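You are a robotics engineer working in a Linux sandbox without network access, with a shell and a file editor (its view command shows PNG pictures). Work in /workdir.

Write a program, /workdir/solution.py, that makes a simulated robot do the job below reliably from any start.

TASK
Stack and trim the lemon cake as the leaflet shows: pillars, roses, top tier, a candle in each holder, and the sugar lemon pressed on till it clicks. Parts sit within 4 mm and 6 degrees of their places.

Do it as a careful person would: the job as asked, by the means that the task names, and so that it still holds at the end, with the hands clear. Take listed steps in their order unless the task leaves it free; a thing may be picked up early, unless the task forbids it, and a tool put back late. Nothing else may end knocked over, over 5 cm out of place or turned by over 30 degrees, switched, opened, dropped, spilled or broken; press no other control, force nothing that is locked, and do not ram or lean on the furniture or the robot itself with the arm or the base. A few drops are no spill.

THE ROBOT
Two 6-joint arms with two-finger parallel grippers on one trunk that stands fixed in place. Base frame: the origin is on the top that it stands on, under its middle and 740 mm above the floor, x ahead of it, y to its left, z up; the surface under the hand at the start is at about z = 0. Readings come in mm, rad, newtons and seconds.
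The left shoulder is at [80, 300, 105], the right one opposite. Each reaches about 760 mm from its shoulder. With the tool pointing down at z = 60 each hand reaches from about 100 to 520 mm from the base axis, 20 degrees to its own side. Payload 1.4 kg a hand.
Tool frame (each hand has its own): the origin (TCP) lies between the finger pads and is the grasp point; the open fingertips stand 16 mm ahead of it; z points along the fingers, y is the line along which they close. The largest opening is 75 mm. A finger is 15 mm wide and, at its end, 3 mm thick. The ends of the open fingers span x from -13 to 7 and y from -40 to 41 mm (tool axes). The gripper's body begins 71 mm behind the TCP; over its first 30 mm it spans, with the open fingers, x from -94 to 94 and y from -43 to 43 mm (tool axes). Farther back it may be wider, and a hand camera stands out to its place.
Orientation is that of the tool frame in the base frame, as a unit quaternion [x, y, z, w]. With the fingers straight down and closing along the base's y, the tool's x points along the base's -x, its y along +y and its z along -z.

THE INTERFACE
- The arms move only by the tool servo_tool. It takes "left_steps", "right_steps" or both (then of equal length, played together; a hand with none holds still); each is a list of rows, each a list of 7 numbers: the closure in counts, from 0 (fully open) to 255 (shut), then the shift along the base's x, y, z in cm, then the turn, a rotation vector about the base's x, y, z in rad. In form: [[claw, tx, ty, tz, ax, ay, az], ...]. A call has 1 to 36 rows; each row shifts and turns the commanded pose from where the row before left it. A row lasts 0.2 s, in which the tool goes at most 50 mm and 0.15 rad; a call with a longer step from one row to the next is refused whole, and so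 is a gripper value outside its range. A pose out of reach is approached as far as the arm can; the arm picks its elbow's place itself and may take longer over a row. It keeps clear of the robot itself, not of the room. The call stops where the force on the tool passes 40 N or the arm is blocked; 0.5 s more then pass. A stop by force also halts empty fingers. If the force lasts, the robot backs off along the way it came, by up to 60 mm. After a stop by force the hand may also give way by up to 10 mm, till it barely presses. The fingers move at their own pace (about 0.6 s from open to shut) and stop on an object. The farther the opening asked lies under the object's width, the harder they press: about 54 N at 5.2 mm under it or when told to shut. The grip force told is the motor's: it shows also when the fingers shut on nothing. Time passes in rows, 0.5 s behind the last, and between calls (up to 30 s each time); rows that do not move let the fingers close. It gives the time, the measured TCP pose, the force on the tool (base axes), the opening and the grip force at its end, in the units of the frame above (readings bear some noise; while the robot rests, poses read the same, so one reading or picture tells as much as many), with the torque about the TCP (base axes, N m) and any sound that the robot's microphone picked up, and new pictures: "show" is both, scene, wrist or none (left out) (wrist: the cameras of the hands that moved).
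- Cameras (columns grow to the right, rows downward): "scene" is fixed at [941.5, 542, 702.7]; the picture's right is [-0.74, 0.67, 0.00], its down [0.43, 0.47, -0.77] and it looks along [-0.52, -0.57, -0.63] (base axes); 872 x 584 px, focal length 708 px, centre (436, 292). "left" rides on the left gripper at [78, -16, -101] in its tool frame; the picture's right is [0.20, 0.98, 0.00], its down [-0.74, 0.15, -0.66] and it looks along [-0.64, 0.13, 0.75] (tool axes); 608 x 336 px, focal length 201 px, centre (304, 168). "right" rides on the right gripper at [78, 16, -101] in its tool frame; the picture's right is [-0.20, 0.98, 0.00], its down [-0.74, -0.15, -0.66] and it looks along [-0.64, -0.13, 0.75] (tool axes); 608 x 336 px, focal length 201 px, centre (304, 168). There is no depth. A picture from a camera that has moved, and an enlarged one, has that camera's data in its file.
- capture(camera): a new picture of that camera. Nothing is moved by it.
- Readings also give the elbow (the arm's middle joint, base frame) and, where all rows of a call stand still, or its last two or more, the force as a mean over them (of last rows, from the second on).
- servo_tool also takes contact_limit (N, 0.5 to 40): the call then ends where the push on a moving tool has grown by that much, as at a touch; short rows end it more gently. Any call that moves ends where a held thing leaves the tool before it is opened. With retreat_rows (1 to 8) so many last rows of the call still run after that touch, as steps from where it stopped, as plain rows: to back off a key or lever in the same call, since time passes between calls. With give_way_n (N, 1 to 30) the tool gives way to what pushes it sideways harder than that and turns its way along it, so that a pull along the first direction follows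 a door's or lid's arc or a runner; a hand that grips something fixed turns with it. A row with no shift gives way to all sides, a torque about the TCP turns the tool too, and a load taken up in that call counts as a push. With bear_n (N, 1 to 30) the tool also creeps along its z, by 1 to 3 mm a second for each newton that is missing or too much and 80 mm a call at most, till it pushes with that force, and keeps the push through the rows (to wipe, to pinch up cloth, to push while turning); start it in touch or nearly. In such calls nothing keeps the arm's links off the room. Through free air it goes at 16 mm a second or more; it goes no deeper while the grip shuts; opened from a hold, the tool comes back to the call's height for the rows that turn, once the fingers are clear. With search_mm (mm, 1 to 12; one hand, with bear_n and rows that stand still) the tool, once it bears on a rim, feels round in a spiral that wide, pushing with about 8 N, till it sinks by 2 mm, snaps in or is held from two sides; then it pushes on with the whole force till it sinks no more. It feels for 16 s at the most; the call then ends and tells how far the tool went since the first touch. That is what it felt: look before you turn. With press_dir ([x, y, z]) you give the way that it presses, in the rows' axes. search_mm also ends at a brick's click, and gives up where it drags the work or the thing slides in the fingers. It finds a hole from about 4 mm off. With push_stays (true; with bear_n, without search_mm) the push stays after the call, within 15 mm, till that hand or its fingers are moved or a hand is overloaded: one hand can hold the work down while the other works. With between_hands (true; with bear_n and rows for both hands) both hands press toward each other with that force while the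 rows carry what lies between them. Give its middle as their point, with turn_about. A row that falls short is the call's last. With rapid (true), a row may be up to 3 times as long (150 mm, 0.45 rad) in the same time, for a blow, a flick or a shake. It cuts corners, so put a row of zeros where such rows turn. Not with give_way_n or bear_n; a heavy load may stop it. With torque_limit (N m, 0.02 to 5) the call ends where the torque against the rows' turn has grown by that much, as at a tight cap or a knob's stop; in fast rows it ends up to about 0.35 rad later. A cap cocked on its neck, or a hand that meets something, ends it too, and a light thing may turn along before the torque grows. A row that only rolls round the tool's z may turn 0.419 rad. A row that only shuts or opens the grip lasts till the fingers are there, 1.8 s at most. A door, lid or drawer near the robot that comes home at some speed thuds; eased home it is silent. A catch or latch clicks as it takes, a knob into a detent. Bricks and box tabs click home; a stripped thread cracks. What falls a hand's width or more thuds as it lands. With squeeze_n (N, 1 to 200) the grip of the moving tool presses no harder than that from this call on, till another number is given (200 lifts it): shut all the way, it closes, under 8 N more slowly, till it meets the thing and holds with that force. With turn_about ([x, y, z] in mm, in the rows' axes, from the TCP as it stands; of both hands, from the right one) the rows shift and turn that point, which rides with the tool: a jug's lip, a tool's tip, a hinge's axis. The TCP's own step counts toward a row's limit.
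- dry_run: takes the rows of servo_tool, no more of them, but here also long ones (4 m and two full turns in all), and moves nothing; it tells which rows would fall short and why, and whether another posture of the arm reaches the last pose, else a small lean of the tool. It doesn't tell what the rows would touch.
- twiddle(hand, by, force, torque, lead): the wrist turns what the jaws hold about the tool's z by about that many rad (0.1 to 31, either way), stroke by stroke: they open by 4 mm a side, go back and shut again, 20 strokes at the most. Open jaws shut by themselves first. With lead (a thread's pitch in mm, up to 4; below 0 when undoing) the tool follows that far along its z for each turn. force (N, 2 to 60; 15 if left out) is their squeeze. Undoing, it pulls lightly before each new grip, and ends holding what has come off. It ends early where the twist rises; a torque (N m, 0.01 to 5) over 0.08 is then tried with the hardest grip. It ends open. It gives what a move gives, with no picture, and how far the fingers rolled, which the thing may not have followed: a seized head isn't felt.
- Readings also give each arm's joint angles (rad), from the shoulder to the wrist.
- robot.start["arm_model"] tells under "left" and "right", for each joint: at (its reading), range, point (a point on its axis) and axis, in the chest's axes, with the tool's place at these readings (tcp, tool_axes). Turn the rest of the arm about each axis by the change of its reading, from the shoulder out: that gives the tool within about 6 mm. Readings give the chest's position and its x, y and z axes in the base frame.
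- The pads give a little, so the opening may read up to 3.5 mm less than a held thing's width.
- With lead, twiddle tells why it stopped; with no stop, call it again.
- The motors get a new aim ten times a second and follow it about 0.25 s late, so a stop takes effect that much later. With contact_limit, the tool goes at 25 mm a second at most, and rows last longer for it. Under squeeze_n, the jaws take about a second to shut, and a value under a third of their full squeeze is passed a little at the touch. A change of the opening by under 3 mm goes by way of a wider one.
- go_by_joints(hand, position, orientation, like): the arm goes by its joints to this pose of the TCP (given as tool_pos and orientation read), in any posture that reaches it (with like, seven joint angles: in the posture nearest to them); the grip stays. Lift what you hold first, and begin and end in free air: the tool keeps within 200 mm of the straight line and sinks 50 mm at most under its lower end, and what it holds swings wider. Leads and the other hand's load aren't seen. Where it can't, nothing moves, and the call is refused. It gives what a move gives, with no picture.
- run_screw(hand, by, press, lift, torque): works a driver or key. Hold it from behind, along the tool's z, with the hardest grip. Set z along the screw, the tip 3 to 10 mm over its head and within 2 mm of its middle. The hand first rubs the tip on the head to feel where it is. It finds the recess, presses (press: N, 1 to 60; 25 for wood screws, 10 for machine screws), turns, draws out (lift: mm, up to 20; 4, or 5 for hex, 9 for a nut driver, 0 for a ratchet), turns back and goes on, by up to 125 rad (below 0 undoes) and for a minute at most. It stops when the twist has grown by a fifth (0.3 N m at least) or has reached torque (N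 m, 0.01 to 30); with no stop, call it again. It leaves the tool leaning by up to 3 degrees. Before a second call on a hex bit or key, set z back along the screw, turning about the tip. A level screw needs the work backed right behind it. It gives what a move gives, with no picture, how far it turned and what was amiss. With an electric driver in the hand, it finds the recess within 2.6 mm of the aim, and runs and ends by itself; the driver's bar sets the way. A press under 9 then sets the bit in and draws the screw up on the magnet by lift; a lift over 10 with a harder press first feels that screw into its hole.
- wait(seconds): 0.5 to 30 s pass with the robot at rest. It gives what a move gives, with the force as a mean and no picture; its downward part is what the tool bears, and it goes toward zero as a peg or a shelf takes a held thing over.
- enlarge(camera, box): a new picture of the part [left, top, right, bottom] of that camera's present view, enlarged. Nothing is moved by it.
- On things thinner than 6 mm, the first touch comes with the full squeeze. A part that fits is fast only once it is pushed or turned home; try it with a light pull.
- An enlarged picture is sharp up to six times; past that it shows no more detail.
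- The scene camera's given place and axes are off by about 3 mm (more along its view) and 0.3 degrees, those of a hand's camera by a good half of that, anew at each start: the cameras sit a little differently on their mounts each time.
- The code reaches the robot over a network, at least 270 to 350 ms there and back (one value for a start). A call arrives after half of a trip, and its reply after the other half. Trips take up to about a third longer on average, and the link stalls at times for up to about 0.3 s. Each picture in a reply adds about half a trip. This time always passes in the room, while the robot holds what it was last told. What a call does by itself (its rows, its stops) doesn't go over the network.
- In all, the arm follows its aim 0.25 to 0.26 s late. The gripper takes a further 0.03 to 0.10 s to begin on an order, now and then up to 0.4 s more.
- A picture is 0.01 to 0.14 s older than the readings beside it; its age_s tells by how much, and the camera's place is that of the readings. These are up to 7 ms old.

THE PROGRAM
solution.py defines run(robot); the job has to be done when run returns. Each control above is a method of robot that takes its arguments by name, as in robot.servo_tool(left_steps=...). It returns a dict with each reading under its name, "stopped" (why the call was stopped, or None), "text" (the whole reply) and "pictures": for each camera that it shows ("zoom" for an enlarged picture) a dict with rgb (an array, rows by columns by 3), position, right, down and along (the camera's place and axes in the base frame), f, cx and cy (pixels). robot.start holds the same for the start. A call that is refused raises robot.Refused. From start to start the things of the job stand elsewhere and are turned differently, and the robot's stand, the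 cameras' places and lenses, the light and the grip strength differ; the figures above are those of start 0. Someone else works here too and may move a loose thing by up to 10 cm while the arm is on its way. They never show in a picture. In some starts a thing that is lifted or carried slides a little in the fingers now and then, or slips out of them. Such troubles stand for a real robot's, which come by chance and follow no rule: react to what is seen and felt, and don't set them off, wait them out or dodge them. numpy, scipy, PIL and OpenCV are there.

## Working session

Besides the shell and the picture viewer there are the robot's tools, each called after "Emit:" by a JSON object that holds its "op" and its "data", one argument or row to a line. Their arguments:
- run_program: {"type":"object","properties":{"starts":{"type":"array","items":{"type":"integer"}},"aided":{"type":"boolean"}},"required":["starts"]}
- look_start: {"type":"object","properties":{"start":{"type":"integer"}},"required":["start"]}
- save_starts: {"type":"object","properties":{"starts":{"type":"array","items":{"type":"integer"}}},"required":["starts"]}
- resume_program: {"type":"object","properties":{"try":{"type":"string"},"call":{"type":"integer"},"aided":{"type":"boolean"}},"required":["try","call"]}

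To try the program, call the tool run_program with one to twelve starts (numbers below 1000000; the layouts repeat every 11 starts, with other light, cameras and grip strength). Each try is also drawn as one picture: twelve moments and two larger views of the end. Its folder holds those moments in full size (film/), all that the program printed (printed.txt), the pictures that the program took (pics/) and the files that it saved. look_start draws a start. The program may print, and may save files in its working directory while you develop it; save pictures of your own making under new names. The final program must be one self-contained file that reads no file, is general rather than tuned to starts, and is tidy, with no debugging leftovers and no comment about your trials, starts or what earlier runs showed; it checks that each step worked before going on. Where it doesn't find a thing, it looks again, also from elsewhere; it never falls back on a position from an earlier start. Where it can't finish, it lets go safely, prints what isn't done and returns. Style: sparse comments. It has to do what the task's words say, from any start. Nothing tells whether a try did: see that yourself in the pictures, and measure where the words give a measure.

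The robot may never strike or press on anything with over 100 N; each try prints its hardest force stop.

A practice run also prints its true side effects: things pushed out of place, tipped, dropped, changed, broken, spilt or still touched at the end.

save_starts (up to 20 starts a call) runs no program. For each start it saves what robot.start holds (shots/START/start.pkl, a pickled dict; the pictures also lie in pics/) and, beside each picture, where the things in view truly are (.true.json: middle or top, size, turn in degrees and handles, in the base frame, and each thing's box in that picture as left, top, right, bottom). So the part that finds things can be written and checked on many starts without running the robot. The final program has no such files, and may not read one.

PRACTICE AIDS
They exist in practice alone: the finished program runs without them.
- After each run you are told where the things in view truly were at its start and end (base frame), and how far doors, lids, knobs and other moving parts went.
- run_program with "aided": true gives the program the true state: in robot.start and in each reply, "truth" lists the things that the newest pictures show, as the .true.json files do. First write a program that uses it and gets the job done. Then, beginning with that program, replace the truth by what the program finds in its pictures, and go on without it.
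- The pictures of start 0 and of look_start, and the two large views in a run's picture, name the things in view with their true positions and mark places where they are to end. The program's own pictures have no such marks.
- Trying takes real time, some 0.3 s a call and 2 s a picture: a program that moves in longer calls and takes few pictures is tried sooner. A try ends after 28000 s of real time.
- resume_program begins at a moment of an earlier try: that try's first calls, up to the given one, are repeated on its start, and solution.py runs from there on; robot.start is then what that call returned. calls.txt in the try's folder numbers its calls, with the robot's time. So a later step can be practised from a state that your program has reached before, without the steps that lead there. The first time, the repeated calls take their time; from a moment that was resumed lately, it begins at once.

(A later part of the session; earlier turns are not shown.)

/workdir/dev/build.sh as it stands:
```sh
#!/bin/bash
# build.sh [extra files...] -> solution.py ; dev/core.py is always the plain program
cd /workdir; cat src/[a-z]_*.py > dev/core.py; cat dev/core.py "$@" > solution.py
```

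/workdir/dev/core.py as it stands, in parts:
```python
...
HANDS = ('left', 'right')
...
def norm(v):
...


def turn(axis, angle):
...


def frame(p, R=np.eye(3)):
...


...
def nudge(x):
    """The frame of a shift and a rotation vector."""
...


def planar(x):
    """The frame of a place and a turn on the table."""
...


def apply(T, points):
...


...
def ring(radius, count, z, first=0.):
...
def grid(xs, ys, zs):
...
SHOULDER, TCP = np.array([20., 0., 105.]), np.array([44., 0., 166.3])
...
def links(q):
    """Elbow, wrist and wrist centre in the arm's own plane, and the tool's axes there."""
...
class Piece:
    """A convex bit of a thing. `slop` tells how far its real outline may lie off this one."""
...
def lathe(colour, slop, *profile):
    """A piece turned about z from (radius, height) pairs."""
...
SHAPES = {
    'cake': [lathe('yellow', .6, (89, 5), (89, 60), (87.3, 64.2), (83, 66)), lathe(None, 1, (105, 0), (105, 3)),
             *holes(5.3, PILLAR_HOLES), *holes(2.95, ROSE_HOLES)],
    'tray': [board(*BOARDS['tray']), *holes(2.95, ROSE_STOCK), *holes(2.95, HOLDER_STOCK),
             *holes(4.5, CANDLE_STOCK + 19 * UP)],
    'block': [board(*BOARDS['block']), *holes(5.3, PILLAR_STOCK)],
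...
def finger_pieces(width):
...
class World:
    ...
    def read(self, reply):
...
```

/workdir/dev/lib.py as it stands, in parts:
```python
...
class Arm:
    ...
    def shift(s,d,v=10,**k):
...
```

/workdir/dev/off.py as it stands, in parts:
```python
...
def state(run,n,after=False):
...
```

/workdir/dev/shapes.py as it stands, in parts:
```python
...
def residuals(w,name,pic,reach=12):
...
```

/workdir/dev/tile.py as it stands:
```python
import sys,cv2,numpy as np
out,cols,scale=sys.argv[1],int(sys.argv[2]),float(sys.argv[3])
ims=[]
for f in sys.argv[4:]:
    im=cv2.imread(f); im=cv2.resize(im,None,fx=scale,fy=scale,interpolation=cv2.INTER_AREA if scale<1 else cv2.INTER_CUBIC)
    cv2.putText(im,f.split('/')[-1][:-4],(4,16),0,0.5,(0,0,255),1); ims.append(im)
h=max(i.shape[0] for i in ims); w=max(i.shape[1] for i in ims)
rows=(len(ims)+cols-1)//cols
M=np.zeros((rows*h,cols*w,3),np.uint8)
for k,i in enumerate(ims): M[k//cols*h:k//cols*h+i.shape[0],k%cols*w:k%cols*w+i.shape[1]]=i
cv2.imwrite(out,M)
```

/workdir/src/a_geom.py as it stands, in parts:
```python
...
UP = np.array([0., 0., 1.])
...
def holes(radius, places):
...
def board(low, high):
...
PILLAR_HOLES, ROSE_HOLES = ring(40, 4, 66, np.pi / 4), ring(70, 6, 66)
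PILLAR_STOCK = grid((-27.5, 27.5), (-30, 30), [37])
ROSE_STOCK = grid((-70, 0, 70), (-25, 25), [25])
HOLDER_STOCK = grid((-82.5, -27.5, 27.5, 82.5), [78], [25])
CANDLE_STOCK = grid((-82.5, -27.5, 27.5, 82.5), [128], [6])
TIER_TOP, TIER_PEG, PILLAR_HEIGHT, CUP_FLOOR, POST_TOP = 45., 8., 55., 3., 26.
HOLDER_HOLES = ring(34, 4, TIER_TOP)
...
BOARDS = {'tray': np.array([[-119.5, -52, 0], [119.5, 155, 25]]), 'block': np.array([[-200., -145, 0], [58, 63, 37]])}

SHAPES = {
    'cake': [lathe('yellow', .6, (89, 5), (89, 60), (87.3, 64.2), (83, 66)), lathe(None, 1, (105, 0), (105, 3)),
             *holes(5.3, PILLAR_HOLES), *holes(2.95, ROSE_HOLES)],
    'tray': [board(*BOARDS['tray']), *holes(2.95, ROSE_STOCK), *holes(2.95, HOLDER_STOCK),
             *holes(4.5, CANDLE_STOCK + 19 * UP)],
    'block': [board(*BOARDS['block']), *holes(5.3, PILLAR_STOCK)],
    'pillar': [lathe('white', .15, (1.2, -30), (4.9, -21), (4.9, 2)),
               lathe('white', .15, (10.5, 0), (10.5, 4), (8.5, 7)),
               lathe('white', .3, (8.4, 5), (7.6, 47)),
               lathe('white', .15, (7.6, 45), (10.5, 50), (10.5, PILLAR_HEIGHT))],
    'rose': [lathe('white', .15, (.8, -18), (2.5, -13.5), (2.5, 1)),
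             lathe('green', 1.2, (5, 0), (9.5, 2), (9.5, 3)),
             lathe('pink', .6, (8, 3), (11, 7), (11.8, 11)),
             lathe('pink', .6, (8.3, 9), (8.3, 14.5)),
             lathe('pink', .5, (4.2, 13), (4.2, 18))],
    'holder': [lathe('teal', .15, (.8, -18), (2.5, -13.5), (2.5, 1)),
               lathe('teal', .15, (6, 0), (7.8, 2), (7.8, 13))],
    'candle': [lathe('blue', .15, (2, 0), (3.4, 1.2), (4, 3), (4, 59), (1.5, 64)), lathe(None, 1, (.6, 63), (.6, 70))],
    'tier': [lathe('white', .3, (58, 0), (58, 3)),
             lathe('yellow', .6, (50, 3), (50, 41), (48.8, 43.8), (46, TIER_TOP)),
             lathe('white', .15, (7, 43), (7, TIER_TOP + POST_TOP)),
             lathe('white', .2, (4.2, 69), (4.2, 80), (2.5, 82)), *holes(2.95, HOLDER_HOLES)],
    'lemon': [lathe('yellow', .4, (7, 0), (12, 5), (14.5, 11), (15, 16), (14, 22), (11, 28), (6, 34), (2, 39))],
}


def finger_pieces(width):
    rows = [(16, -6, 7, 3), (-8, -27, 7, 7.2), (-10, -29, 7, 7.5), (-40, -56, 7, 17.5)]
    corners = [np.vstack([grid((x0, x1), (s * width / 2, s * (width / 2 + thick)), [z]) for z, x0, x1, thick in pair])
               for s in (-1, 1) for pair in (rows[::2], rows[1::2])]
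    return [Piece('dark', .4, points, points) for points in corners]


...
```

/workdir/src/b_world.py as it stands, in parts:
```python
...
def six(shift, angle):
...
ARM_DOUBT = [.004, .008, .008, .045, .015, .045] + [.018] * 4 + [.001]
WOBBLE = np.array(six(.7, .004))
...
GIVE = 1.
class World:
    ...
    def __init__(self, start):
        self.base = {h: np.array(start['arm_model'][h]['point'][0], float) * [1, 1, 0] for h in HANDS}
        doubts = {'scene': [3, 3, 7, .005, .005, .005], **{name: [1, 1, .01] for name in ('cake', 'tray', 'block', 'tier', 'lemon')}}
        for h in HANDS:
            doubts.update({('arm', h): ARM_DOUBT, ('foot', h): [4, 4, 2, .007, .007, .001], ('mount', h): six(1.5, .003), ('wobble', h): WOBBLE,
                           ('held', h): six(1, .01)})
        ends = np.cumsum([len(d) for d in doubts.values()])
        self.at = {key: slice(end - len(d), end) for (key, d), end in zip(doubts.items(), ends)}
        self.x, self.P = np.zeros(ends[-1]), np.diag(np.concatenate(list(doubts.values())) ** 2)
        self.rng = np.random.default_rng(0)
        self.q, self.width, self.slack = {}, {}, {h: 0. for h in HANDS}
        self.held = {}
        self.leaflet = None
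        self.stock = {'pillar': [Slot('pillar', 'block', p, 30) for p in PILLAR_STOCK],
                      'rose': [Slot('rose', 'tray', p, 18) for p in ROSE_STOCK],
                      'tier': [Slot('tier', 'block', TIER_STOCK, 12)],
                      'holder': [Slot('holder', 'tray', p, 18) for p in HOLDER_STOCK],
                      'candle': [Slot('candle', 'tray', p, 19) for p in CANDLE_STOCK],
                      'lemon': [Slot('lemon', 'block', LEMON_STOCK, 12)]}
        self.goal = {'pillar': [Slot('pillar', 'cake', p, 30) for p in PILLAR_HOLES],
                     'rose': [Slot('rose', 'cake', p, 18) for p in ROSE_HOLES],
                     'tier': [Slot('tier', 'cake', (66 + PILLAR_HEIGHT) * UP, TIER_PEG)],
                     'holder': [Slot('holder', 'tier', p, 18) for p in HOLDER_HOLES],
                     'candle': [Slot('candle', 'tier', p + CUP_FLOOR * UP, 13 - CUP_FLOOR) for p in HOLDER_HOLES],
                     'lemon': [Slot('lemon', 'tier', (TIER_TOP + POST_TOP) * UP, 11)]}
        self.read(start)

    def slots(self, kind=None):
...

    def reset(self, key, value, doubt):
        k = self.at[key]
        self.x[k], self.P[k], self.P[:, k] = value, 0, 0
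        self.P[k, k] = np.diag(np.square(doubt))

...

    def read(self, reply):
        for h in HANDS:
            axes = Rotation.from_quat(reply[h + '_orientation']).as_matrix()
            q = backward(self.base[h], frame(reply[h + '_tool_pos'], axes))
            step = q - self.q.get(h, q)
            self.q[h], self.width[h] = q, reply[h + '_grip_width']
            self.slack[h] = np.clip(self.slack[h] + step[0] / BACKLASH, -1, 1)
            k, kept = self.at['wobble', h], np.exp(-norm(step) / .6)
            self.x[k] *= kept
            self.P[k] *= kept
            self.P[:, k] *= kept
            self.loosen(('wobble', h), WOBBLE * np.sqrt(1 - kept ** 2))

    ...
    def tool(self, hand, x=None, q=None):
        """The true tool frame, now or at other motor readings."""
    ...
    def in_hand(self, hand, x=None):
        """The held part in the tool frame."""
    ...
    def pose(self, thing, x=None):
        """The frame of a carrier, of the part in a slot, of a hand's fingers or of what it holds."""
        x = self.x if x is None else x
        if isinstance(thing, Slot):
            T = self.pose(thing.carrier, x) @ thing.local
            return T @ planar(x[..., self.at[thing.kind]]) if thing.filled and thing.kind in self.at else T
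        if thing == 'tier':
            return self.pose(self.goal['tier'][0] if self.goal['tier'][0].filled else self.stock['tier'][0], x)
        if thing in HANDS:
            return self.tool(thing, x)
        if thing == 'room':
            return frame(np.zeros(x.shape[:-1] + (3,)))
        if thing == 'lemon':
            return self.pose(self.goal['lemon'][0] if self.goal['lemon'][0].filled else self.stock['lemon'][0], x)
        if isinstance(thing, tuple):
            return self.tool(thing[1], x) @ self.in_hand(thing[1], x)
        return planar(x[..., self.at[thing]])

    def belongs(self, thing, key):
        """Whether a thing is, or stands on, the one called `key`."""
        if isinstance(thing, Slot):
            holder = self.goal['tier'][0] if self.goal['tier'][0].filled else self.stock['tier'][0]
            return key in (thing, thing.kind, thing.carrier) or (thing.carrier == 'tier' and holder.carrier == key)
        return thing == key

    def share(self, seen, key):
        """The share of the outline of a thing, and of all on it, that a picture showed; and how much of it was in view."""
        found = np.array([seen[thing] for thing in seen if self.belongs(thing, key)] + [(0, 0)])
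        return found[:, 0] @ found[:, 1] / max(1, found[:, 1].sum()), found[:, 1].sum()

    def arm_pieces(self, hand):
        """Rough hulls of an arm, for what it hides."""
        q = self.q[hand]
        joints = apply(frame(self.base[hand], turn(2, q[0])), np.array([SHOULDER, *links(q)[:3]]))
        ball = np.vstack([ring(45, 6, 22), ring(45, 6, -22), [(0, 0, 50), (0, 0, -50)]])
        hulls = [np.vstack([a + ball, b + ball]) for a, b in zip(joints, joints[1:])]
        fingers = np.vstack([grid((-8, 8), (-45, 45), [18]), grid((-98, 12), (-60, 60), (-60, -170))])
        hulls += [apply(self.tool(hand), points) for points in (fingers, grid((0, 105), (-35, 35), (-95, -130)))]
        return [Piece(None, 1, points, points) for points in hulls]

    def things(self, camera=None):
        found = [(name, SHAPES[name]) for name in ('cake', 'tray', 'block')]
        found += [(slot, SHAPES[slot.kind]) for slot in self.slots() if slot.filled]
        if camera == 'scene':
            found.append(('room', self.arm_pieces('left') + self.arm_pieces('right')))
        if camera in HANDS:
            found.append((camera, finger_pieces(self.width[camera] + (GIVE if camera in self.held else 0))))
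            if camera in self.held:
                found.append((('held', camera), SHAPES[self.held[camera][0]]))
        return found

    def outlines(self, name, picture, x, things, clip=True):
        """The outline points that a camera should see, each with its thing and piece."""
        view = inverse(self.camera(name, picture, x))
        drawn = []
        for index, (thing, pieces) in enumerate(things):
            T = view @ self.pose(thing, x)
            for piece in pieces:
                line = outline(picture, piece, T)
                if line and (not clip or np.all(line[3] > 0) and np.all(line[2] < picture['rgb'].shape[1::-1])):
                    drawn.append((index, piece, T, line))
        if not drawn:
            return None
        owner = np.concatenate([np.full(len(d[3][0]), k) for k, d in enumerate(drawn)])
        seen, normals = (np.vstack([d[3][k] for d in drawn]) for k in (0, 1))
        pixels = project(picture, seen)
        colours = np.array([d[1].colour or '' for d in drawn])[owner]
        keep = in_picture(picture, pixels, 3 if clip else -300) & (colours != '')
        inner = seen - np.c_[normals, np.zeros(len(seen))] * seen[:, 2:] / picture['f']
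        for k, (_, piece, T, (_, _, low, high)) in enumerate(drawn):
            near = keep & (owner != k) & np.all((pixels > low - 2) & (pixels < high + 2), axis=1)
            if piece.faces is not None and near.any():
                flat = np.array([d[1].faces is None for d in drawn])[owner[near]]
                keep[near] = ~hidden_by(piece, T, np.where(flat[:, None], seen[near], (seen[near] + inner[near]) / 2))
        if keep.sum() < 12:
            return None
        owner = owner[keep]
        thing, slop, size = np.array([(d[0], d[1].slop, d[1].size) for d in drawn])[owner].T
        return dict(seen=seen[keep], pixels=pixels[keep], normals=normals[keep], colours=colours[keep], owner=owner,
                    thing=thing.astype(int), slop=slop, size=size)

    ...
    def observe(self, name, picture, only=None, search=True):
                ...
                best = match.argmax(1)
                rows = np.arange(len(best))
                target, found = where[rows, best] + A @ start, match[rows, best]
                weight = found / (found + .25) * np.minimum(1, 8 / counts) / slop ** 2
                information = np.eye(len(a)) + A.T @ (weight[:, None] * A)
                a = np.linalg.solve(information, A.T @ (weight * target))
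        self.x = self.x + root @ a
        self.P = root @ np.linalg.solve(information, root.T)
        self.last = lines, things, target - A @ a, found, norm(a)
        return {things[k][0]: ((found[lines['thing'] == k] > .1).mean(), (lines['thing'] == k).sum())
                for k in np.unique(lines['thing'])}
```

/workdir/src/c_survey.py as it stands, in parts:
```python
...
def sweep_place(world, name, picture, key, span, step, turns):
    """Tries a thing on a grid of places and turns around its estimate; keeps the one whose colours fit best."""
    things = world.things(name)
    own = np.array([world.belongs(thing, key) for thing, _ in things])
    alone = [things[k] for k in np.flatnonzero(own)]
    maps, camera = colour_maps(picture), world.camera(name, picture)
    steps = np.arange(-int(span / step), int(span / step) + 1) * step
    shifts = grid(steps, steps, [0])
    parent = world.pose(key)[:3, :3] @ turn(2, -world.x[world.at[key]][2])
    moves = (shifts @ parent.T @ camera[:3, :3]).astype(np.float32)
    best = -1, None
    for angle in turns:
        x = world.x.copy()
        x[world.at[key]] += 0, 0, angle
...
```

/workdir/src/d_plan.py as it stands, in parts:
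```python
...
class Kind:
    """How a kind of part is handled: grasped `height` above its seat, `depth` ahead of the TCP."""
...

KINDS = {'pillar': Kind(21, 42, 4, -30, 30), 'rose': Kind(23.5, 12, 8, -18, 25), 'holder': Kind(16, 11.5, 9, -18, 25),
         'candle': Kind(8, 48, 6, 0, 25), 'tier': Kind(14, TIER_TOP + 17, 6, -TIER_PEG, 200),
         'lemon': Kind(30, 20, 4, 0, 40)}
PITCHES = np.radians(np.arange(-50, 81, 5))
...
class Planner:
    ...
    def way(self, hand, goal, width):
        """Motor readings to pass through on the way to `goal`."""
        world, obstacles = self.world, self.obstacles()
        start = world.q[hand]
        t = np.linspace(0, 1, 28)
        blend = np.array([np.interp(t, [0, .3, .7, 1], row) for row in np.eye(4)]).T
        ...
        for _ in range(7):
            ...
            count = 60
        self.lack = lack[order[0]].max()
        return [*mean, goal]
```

View /workdir/v/a.png

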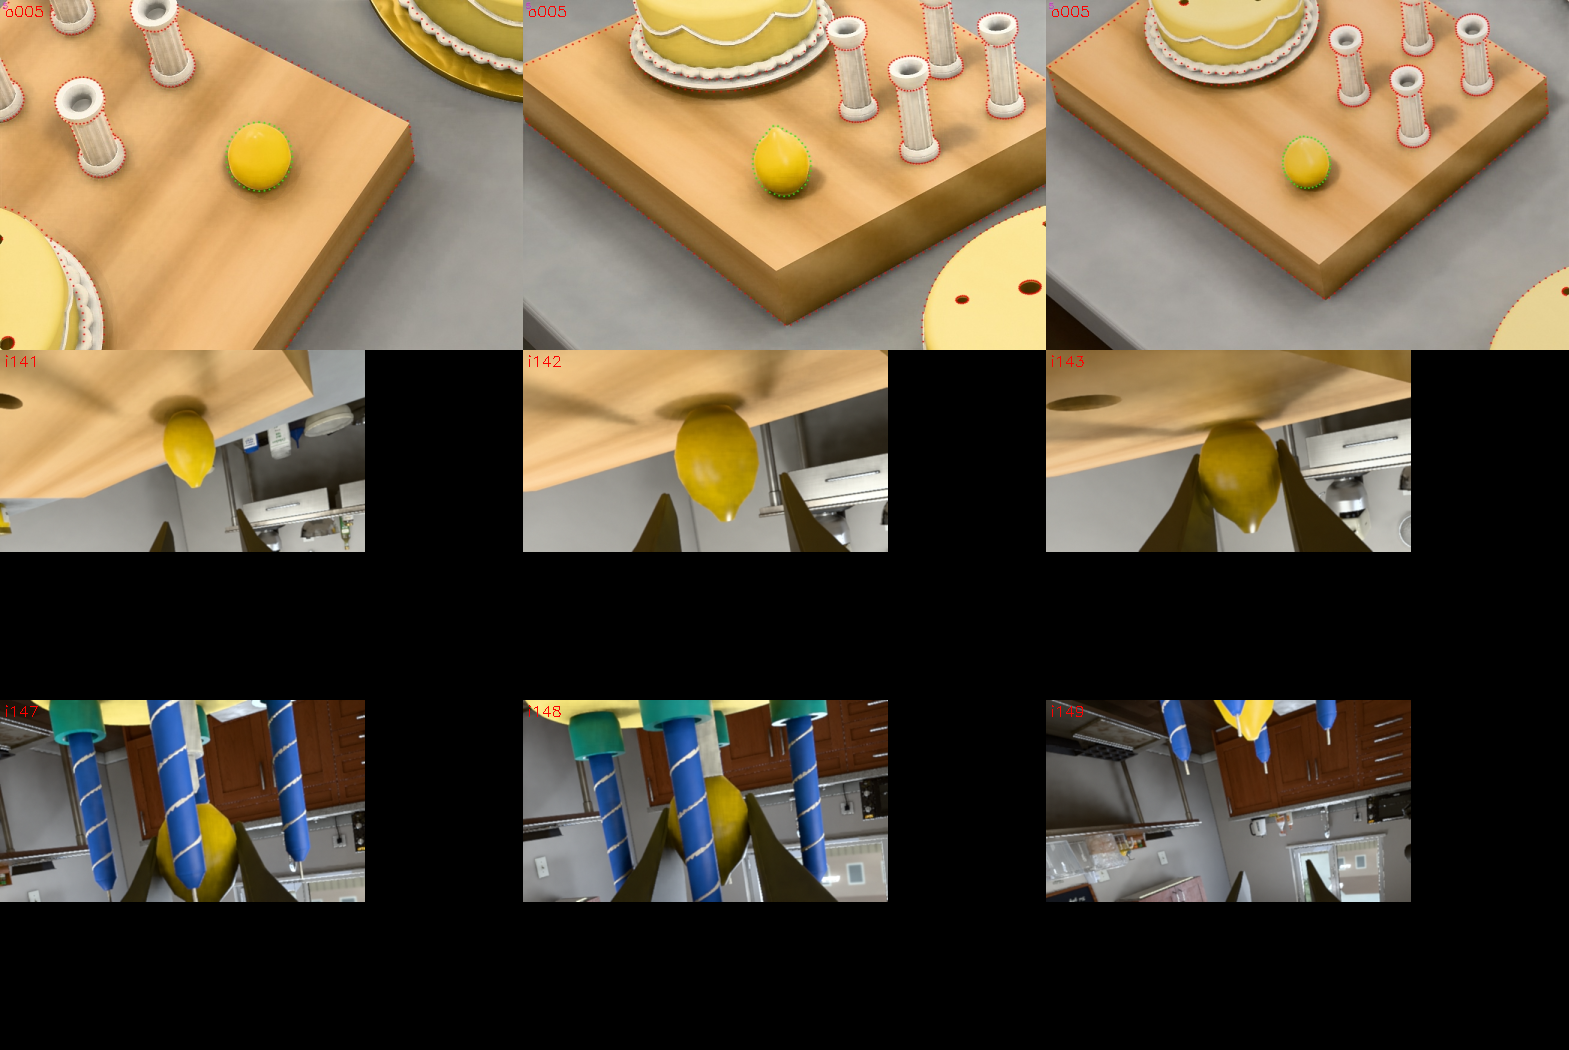

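```bash
cd /workdir/dev && cat > lem.py <<'EOF'
from shapes import *
import core
from scipy.optimize import least_squares
obs={'015_start4':[5,141,142,143],'015_start5':[5,219,220,221],'015_start12':[5]+[int(l.split()[3]) for l in open('/workdir/runs/015_start12/log.txt').read().split('ROUTE lemon')[1].split('\n') if ' obs ' in l][:3]}
print(obs)
zs=np.array([0,2,5,8,11,14,17,20,24,28,32,38.]); r0=np.interp(zs,[0,5,11,16,22,28,34,39],[7,12,14.5,15,14,11,6,2])-.6
prof=np.c_[r0,zs]; shift={k:np.zeros(2) for k in obs}
S={(r,n):state(r,n,True) for r in obs for n in obs[r]}
for it in range(6):
    SHAPES['lemon'][:]=[lathe('yellow',.4,*prof)]
    A,b,tags=[],[],[]
    for k,(r,n) in enumerate(S):
        w,name,pic,_=S[r,n]; x0=w.x.copy(); w.x[w.at['lemon']][:2]=shift[r]
        for row in residuals(w,name,pic,10):
            if row[0].startswith('lemon'):
                x,y,z,nx,ny,nz,e,sc=row[3:]; a=np.zeros(len(zs)+7)
                a[:len(zs)]=[np.interp(z,prof[:,1],c)*np.hypot(nx,ny) for c in np.eye(len(zs))]
                if z>prof[-1,1]-.3: a[-1]=nz
                j=len(zs)+2*list(obs).index(r); a[j:j+2]=nx,ny
                A.append(a); b.append(e); tags.append(k)
        w.x=x0
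    A,b=np.array(A),np.array(b); wt=np.ones(len(b))
    for _ in range(8):
        d=np.linalg.solve(A.T@(wt[:,None]*A)+np.eye(A.shape[1])*.5,A.T@(wt*b)); wt=1/(1+((b-A@d)/.3)**2)
    prof[:,0]+=d[:len(zs)]; prof[-1,1]+=d[-1]
    for i,r in enumerate(obs): shift[r]+=d[len(zs)+2*i:][:2]
    print(prof[:,0],prof[-1,1],np.median(abs(b-A@d)))
print(shift); tags=np.array(tags); print([(k,round(float(np.median((b-A@d)[tags==i])),2)) for i,k in enumerate(S)])
EOF
python lem.py
```

```text
{'015_start4': [5, 141, 142, 143], '015_start5': [5, 219, 220, 221], '015_start12': [5, 135, 136, 137]}
[ 6.3   8.57 11.24 12.47 13.52 14.   13.94 13.73 12.26 10.56  6.35  1.65] 37.52288692908966 0.18115244893311144
[ 6.28  8.6  11.22 12.47 13.47 14.05 13.89 13.74 12.27 10.54  5.87  1.97] 37.516326424161434 0.1679144134175182
[ 6.34  8.63 11.19 12.48 13.46 14.02 13.89 13.75 12.28 10.54  5.32  1.91] 37.52491041875001 0.1682467536072599
[ 6.37  8.63 11.2  12.48 13.45 14.06 13.87 13.76 12.27 10.56  4.78  1.9 ] 37.52022740110027 0.16296714524949202
[ 6.34  8.63 11.19 12.48 13.45 14.02 13.86 13.75 12.28 10.54  4.25  1.92] 37.533726699075395 0.1664346980523834
[ 6.45  8.63 11.2  12.48 13.45 14.05 13.86 13.76 12.27 10.56  3.71  1.91] 37.54473616420719 0.16280161850448263
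{'015_start4': array([-0.76, -0.39]), '015_start5': array([-0.06,  0.08]), '015_start12': array([-0.46,  0.37])}
[(('015_start4', 5), 0.02), (('015_start4', 141), -0.02), (('015_start4', 142), -0.06), (('015_start4', 143), 0.11), (('015_start5', 5), -0.12), (('015_start5', 219), -0.13), (('015_start5', 220), -0.06), (('015_start5', 221), 0.04), (('015_start12', 5), -0.07), (('015_start12', 135), 0.05), (('015_start12', 136), 0.11), (('015_start12', 137), 0.35)]
```

```bash
cd /workdir && ls runs/015_start4 | grep -v -E '^[ios][0-9]{3}\.'; ls runs/015_start4/pics | head -5; ls runs/015_start4/pics | wc -l; du -sh runs; df -h /workdir | tail -1; cat runs/015_start4/printed.txt; head -5 runs/015_start4/calls.txt | cut -c1-200
```

```text
calls.txt
film
film.png
log.txt
moves.txt
pics
printed.txt
solution.py
000_left.json
000_left.png
000_right.json
000_right.png
000_scene.json
308
851M	runs
/dev/vda        252G  2.4G   79G   3% /
real 1913 s
1 3.5 s servo_tool
2 7.4 s servo_tool
3 7.8 s capture
4 13.6 s enlarge
5 15.4 s enlarge
```

```bash
cd /workdir && python - <<'EOF'
import re
p='src/a_geom.py'; s=open(p).read()
a=s.index("SHAPES = {"); b=s.index("def finger_pieces")
s=s[:a]+'''SHAPES = {
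    'cake': [lathe('yellow', .6, (88, 5), (88, 61), (87.3, 63.5), (85.5, 65.3), (83, 66)),
             lathe(None, 1, (105, 0), (105, 3), (90, 11)), *holes(5.3, PILLAR_HOLES), *holes(2.95, ROSE_HOLES)],
    'tray': [board(*BOARDS['tray']), *holes(2.95, ROSE_STOCK), *holes(2.95, HOLDER_STOCK),
             *holes(4.5, CANDLE_STOCK + 19 * UP)],
    'block': [board(*BOARDS['block']), *holes(5.3, PILLAR_STOCK)],
    'pillar': [lathe('white', .2, (1.6, -30), (4.7, -22.5), (4.95, 2)),
               lathe('white', .15, (10.45, 0), (10.45, 4), (8.3, 7)),
               lathe('white', .25, (7.95, 5), (7.95, 47)),
               lathe('white', .15, (8, 45.5), (10.55, 50), (10.55, PILLAR_HEIGHT))],
    'rose': [lathe('white', .15, (.6, -17.8), (2.5, -13.7), (2.5, 1)),
             lathe('green', 1.2, (5.8, 0), (10.2, 1.6), (9.5, 2.6)),
             lathe('pink', .6, (8.3, 3), (11.4, 6.7), (11.7, 10.7)),
             lathe('pink', .6, (8.7, 9), (8.5, 14.5)),
             lathe('pink', .5, (4.8, 13), (4.3, 18))],
    'holder': [lathe('teal', .15, (.6, -17.8), (2.45, -13.6), (2.45, 1)),
               lathe('teal', .2, (6.9, 0), (8.25, 1.5), (8.25, 13))],
    'candle': [lathe('blue', .25, (2, 0), (3.4, 1.1), (3.9, 3), (3.9, 60), (1.8, 64)),
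               lathe(None, 1, (.6, 63), (.6, 70))],
    'tier': [lathe('white', .3, (57.8, 0), (57.8, 3)), lathe(None, 1, (53, 3), (53, 7), (50, 10)),
             lathe('yellow', .6, (49, 3), (49, 40), (48.3, 42.5), (46.5, 44.3), (44, TIER_TOP)),
             lathe('white', .15, (6.95, 43), (6.95, TIER_TOP + POST_TOP)),
             lathe('white', .2, (4.1, 69), (4.1, 80.5), (2.9, 82.7)), *holes(2.95, HOLDER_HOLES)],
    'lemon': [lathe('yellow', .25, (6.3, 0), (8.6, 2), (11.2, 5), (13.4, 10.5), (14, 15), (13.8, 20), (12.3, 24.5),
                    (10.5, 28), (1.9, 37.5))],
}


'''+s[b:]
s=s.replace("45., 8., 55., 3., 26.","45., 8., 55., 1.7, 26.")
open(p,'w').write(s)
EOF
bash dev/build.sh
grep -h -A3 "REPLY" runs/01[45]*/log.txt | grep REPLY | cut -c1-200 | sort | uniq | head -20
```

```text
 468   762   REPLY None heard: snap
 470   788   REPLY None heard: snap
```

```bash
cd /workdir && cat runs/015_start2/log.txt | cut -c1-150 | sed -n '1,30p;$p'; python dev/tile.py v/a.png 2 0.9 $(ls runs/015_start2/pics/*scene.png | head -3) runs/015_start2/film.png; ls runs/015_start2/pics/*scene.png
```

```text
   4     8   obs 1 scene 0.7
   4     8 pin cake 0.86 317.00 [401.4  138.63   1.52]
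   5     8   obs 2 scene 0.9
   5     8 pin tray 0.87 890.00 [458.55 411.86   1.4 ]
   6     8   obs 3 scene 1.8
   6     8 pin block 0.95 599.00 [ 368.81 -114.77    1.83]
   7     8   obs 4 scene 1.2
   7     8 pin tier 0.88 323.00 [-0.32 -0.58  0.  ]
   8     8   obs 5 scene 0.1
   8     8 pin lemon 0.95 40.00 [-0.27  0.37  0.  ]
   8     8 travel left 0.00
  10    24   obs 6 left 2.5
  10    24 bearings left tray [  0.88 614.  ]
  10    24 travel left 0.00
  12    30   obs 7 left 3.3
  12    30 bearings left cake [  0.9 145. ]
  12    30 travel left 0.00
  13    35 travel right 0.00
  15    39   obs 8 right 3.3
  15    39 bearings right block [  0.72 451.  ]
  15    39 travel right 0.00
  17    42   obs 9 right 4.8
  17    42 bearings right cake [  0.9 145. ]
  17    42 travel right 0.00
  19    49 leaflet [250.7  22.7   0. ]
  19    49 ROUTE pillar right 3.60 60.00 pil@bl-27,30 pil@ca28,-28
  19    49 travel right 0.00
  21    60   obs 10 right 2.9
  21    60 look right 0.83 399.00 1 0
  23    63   obs 11 right 3.2
  75   155 look right 0.52 277.00 1 0
runs/015_start2/pics/000_scene.png
runs/015_start2/pics/004_scene.png
runs/015_start2/pics/027_scene.png
```

```bash
cd /workdir && python dev/tile.py v/a.png 2 0.9 runs/015_start2/pics/004_scene.png runs/015_start2/pics/027_scene.png
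```

```text
(no output)
```

View /workdir/v/a.png

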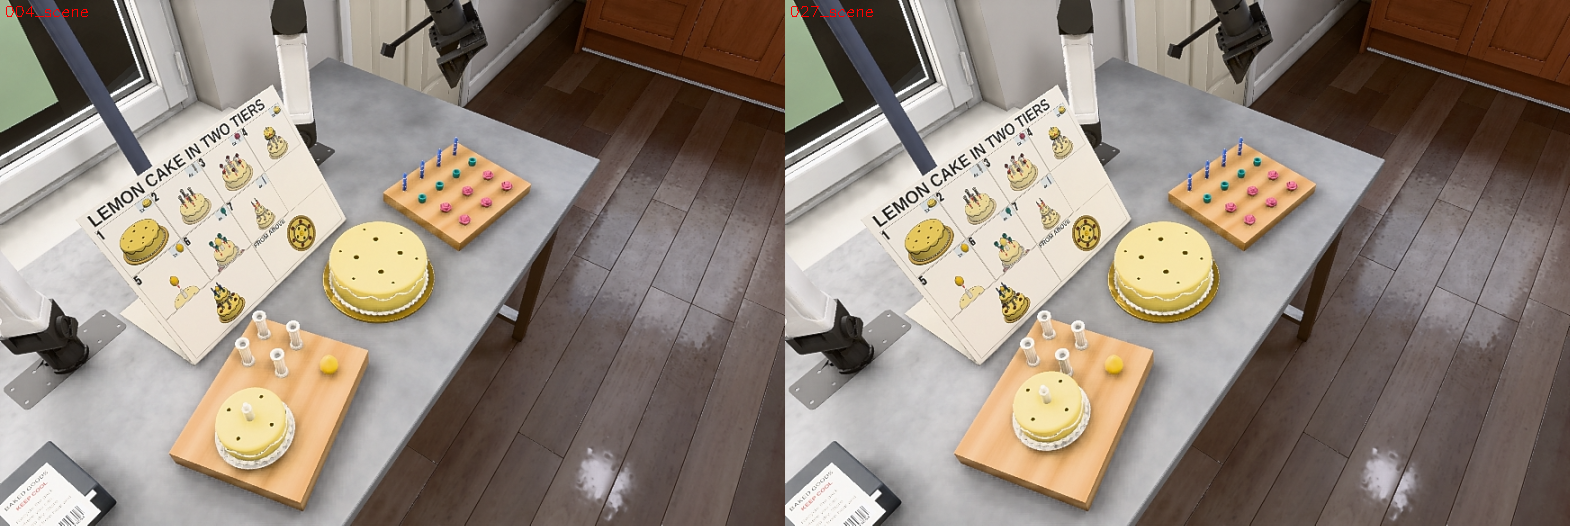

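```bash
cd /workdir && mkdir -p old && cp -r src old/src_015 && python - <<'EOF'
p='src/b_world.py'; s=open(p).read()
def rep(a,b,n=1):
    global s
    assert s.count(a)==n,(a,s.count(a)); s=s.replace(a,b)
rep("""        doubts = {'scene': [3, 3, 7, .005, .005, .005], **{name: [1, 1, .01] for name in ('cake', 'tray', 'block', 'tier', 'lemon')}}
        for h in HANDS:
            doubts.update({('arm', h): ARM_DOUBT, ('foot', h): [4, 4, 2, .007, .007, .001], ('mount', h): six(1.5, .003), ('wobble', h): WOBBLE,
                           ('held', h): six(1, .01)})
""","""        doubts = {'scene': [3, 3, 7, .005, .005, .005], 'lean': six(1, .01)}
        doubts.update({name: [1, 1, .01] for name in ('cake', 'tray', 'block', 'tier', 'lemon', 'stray')})
        for h in HANDS:
            doubts.update({('arm', h): ARM_DOUBT, ('foot', h): [4, 4, 2, .007, .007, .001], ('wobble', h): WOBBLE,
                           ('mount', h): six(1.5, .003), ('held', h): six(1, .01)})
""")
rep("""        self.leaflet = None
""","""        self.leaflet = None
        self.askew = None
""")
rep("""    def reset(self, key, value, doubt):""","""    def home(self, kind):
        \"\"\"The slot that the tier, or the lemon, is in.\"\"\"
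        return next((slot for slot in self.slots(kind) if slot.filled), self.stock[kind][0])

    def save(self):
        return self.x.copy(), self.P.copy()

    def restore(self, saved):
        self.x, self.P = saved[0].copy(), saved[1].copy()

    def reset(self, key, value, doubt):""")
rep("""    def read(self, reply):""","""    def loosen_grip(self, hand, amount):
        \"\"\"Allows for a held part having slid or swung between the pads.\"\"\"
        T = self.in_hand(hand)
        slides = np.diag([1.5, .2, 1.5, .008, .05, .008]) * amount
        shifts, turns = slides[:, :3] + np.cross(slides[:, 3:], T[:3, 3] - 6 * UP), slides[:, 3:]
        root = np.c_[shifts @ T[:3, :3], turns @ T[:3, :3]]
        self.P[self.at['held', hand], self.at['held', hand]] += root.T @ root

    def read(self, reply):""")
rep("""            return T @ planar(x[..., self.at[thing.kind]]) if thing.filled and thing.kind in self.at else T
        if thing == 'tier':
            return self.pose(self.goal['tier'][0] if self.goal['tier'][0].filled else self.stock['tier'][0], x)
""","""            if thing is self.askew:
                return T @ nudge(x[..., self.at['lean']])
            return T @ planar(x[..., self.at[thing.kind]]) if thing.filled and thing.kind in self.at else T
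        if thing in ('tier', 'lemon'):
            return self.pose(self.home(thing), x)
""")
rep("""        if thing == 'lemon':
            return self.pose(self.goal['lemon'][0] if self.goal['lemon'][0].filled else self.stock['lemon'][0], x)
""","")
a=s.index("    def belongs("); b=s.index("    def outlines(")
s=s[:a]+'''    def belongs(self, thing, key):
        """Whether a thing is, or sticks in, the one called `key`."""
        if not isinstance(thing, Slot) or key in (thing, thing.kind):
            return thing == key or isinstance(thing, Slot)
        if thing.carrier == 'block' and thing.kind in self.at:
            return False
        return thing.carrier == key or thing.carrier == 'tier' and self.belongs(self.home('tier'), key)

    def share(self, seen, key):
        """The share of a thing's outline that a picture showed, and how many of its points were in view."""
        found = np.array([seen[thing] for thing in seen if self.belongs(thing, key)] + [(0, 0)])
        return found[:, 0] @ found[:, 1] / max(1, found[:, 1].sum()), found[:, 1].sum()

    def arm_pieces(self, hand):
        """Rough hulls of an arm, for what it hides."""
        q, half = self.q[hand], self.width[hand] / 2
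        joints = apply(frame(self.base[hand], turn(2, q[0])), np.array([SHOULDER, *links(q)[:3]]))
        ball = np.vstack([ring(45, 6, 22), ring(45, 6, -22), [(0, 0, 50), (0, 0, -50)]])
        hulls = [np.vstack([a + ball, b + ball]) for a, b in zip(joints, joints[1:])]
        finger = np.vstack([grid((back, 9), (half - 1, half + thick), [z])
                            for z, back, thick in ((18, -8, 5), (-40, -60, 20), (-66, -96, 27))])
        boxes = [finger, finger * [1, -1, 1], grid((-98, 12), (-60, 60), (-62, -170)),
                 grid((0, 108), (-35, 35), (-92, -132))]
        hulls += [apply(self.tool(hand), points) for points in boxes]
        return [Piece(None, 1, points, points) for points in hulls]

    def things(self, camera=None):
        found = [(name, SHAPES[name]) for name in ('cake', 'tray', 'block')]
        found += [(slot, SHAPES[slot.kind]) for slot in self.slots() if slot.filled]
        found += [(('held', h), SHAPES[kind]) for h, (kind, _) in self.held.items() if camera in (h, 'scene')]
        if camera == 'scene':
            found.append(('room', self.arm_pieces('left') + self.arm_pieces('right')))
        if camera in HANDS:
            found.append((camera, finger_pieces(self.width[camera] + (GIVE if camera in self.held else 0))))
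        return found

'''+s[b:]
rep("""        self.last = lines, things, target - A @ a, found, norm(a)
""","""        self.last = lines, things, target - A @ a, found, norm(a)  # dev
""")
open(p,'w').write(s)
p='src/d_plan.py'; s=open(p).read()
rep("self.lack = lack[order[0]].max()","self.lack = lack[order[0]].max()  # dev")
rep("'holder': Kind(16, 11.5, 9, -18, 25)","'holder': Kind(16.5, 11.5, 9, -18, 25)")
rep("'lemon': Kind(30, 20, 4, 0, 40)","'lemon': Kind(28, 19, 4, 0, 40)")
open(p,'w').write(s)
p='src/c_survey.py'; s=open(p).read()
rep("""    things = world.things(name)
    own = np.array([world.belongs(thing, key) for thing, _ in things])
    alone = [things[k] for k in np.flatnonzero(own)]
""","""    alone = [(thing, pieces) for thing, pieces in world.things()
             if world.belongs(thing, key) or getattr(thing, 'carrier', None) == key]
""")
open(p,'w').write(s)
EOF
sed -n '/^def sweep_place/,/^def zoom_box/p' src/c_survey.py | head -12
```

```text
def sweep_place(world, name, picture, key, span, step, turns):
    """Tries a thing on a grid of places and turns around its estimate; keeps the one whose colours fit best."""
    alone = [(thing, pieces) for thing, pieces in world.things()
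             if world.belongs(thing, key) or getattr(thing, 'carrier', None) == key]
    maps, camera = colour_maps(picture), world.camera(name, picture)
    steps = np.arange(-int(span / step), int(span / step) + 1) * step
    shifts = grid(steps, steps, [0])
    parent = world.pose(key)[:3, :3] @ turn(2, -world.x[world.at[key]][2])
    moves = (shifts @ parent.T @ camera[:3, :3]).astype(np.float32)
    best = -1, None
    for angle in turns:
        x = world.x.copy()
```

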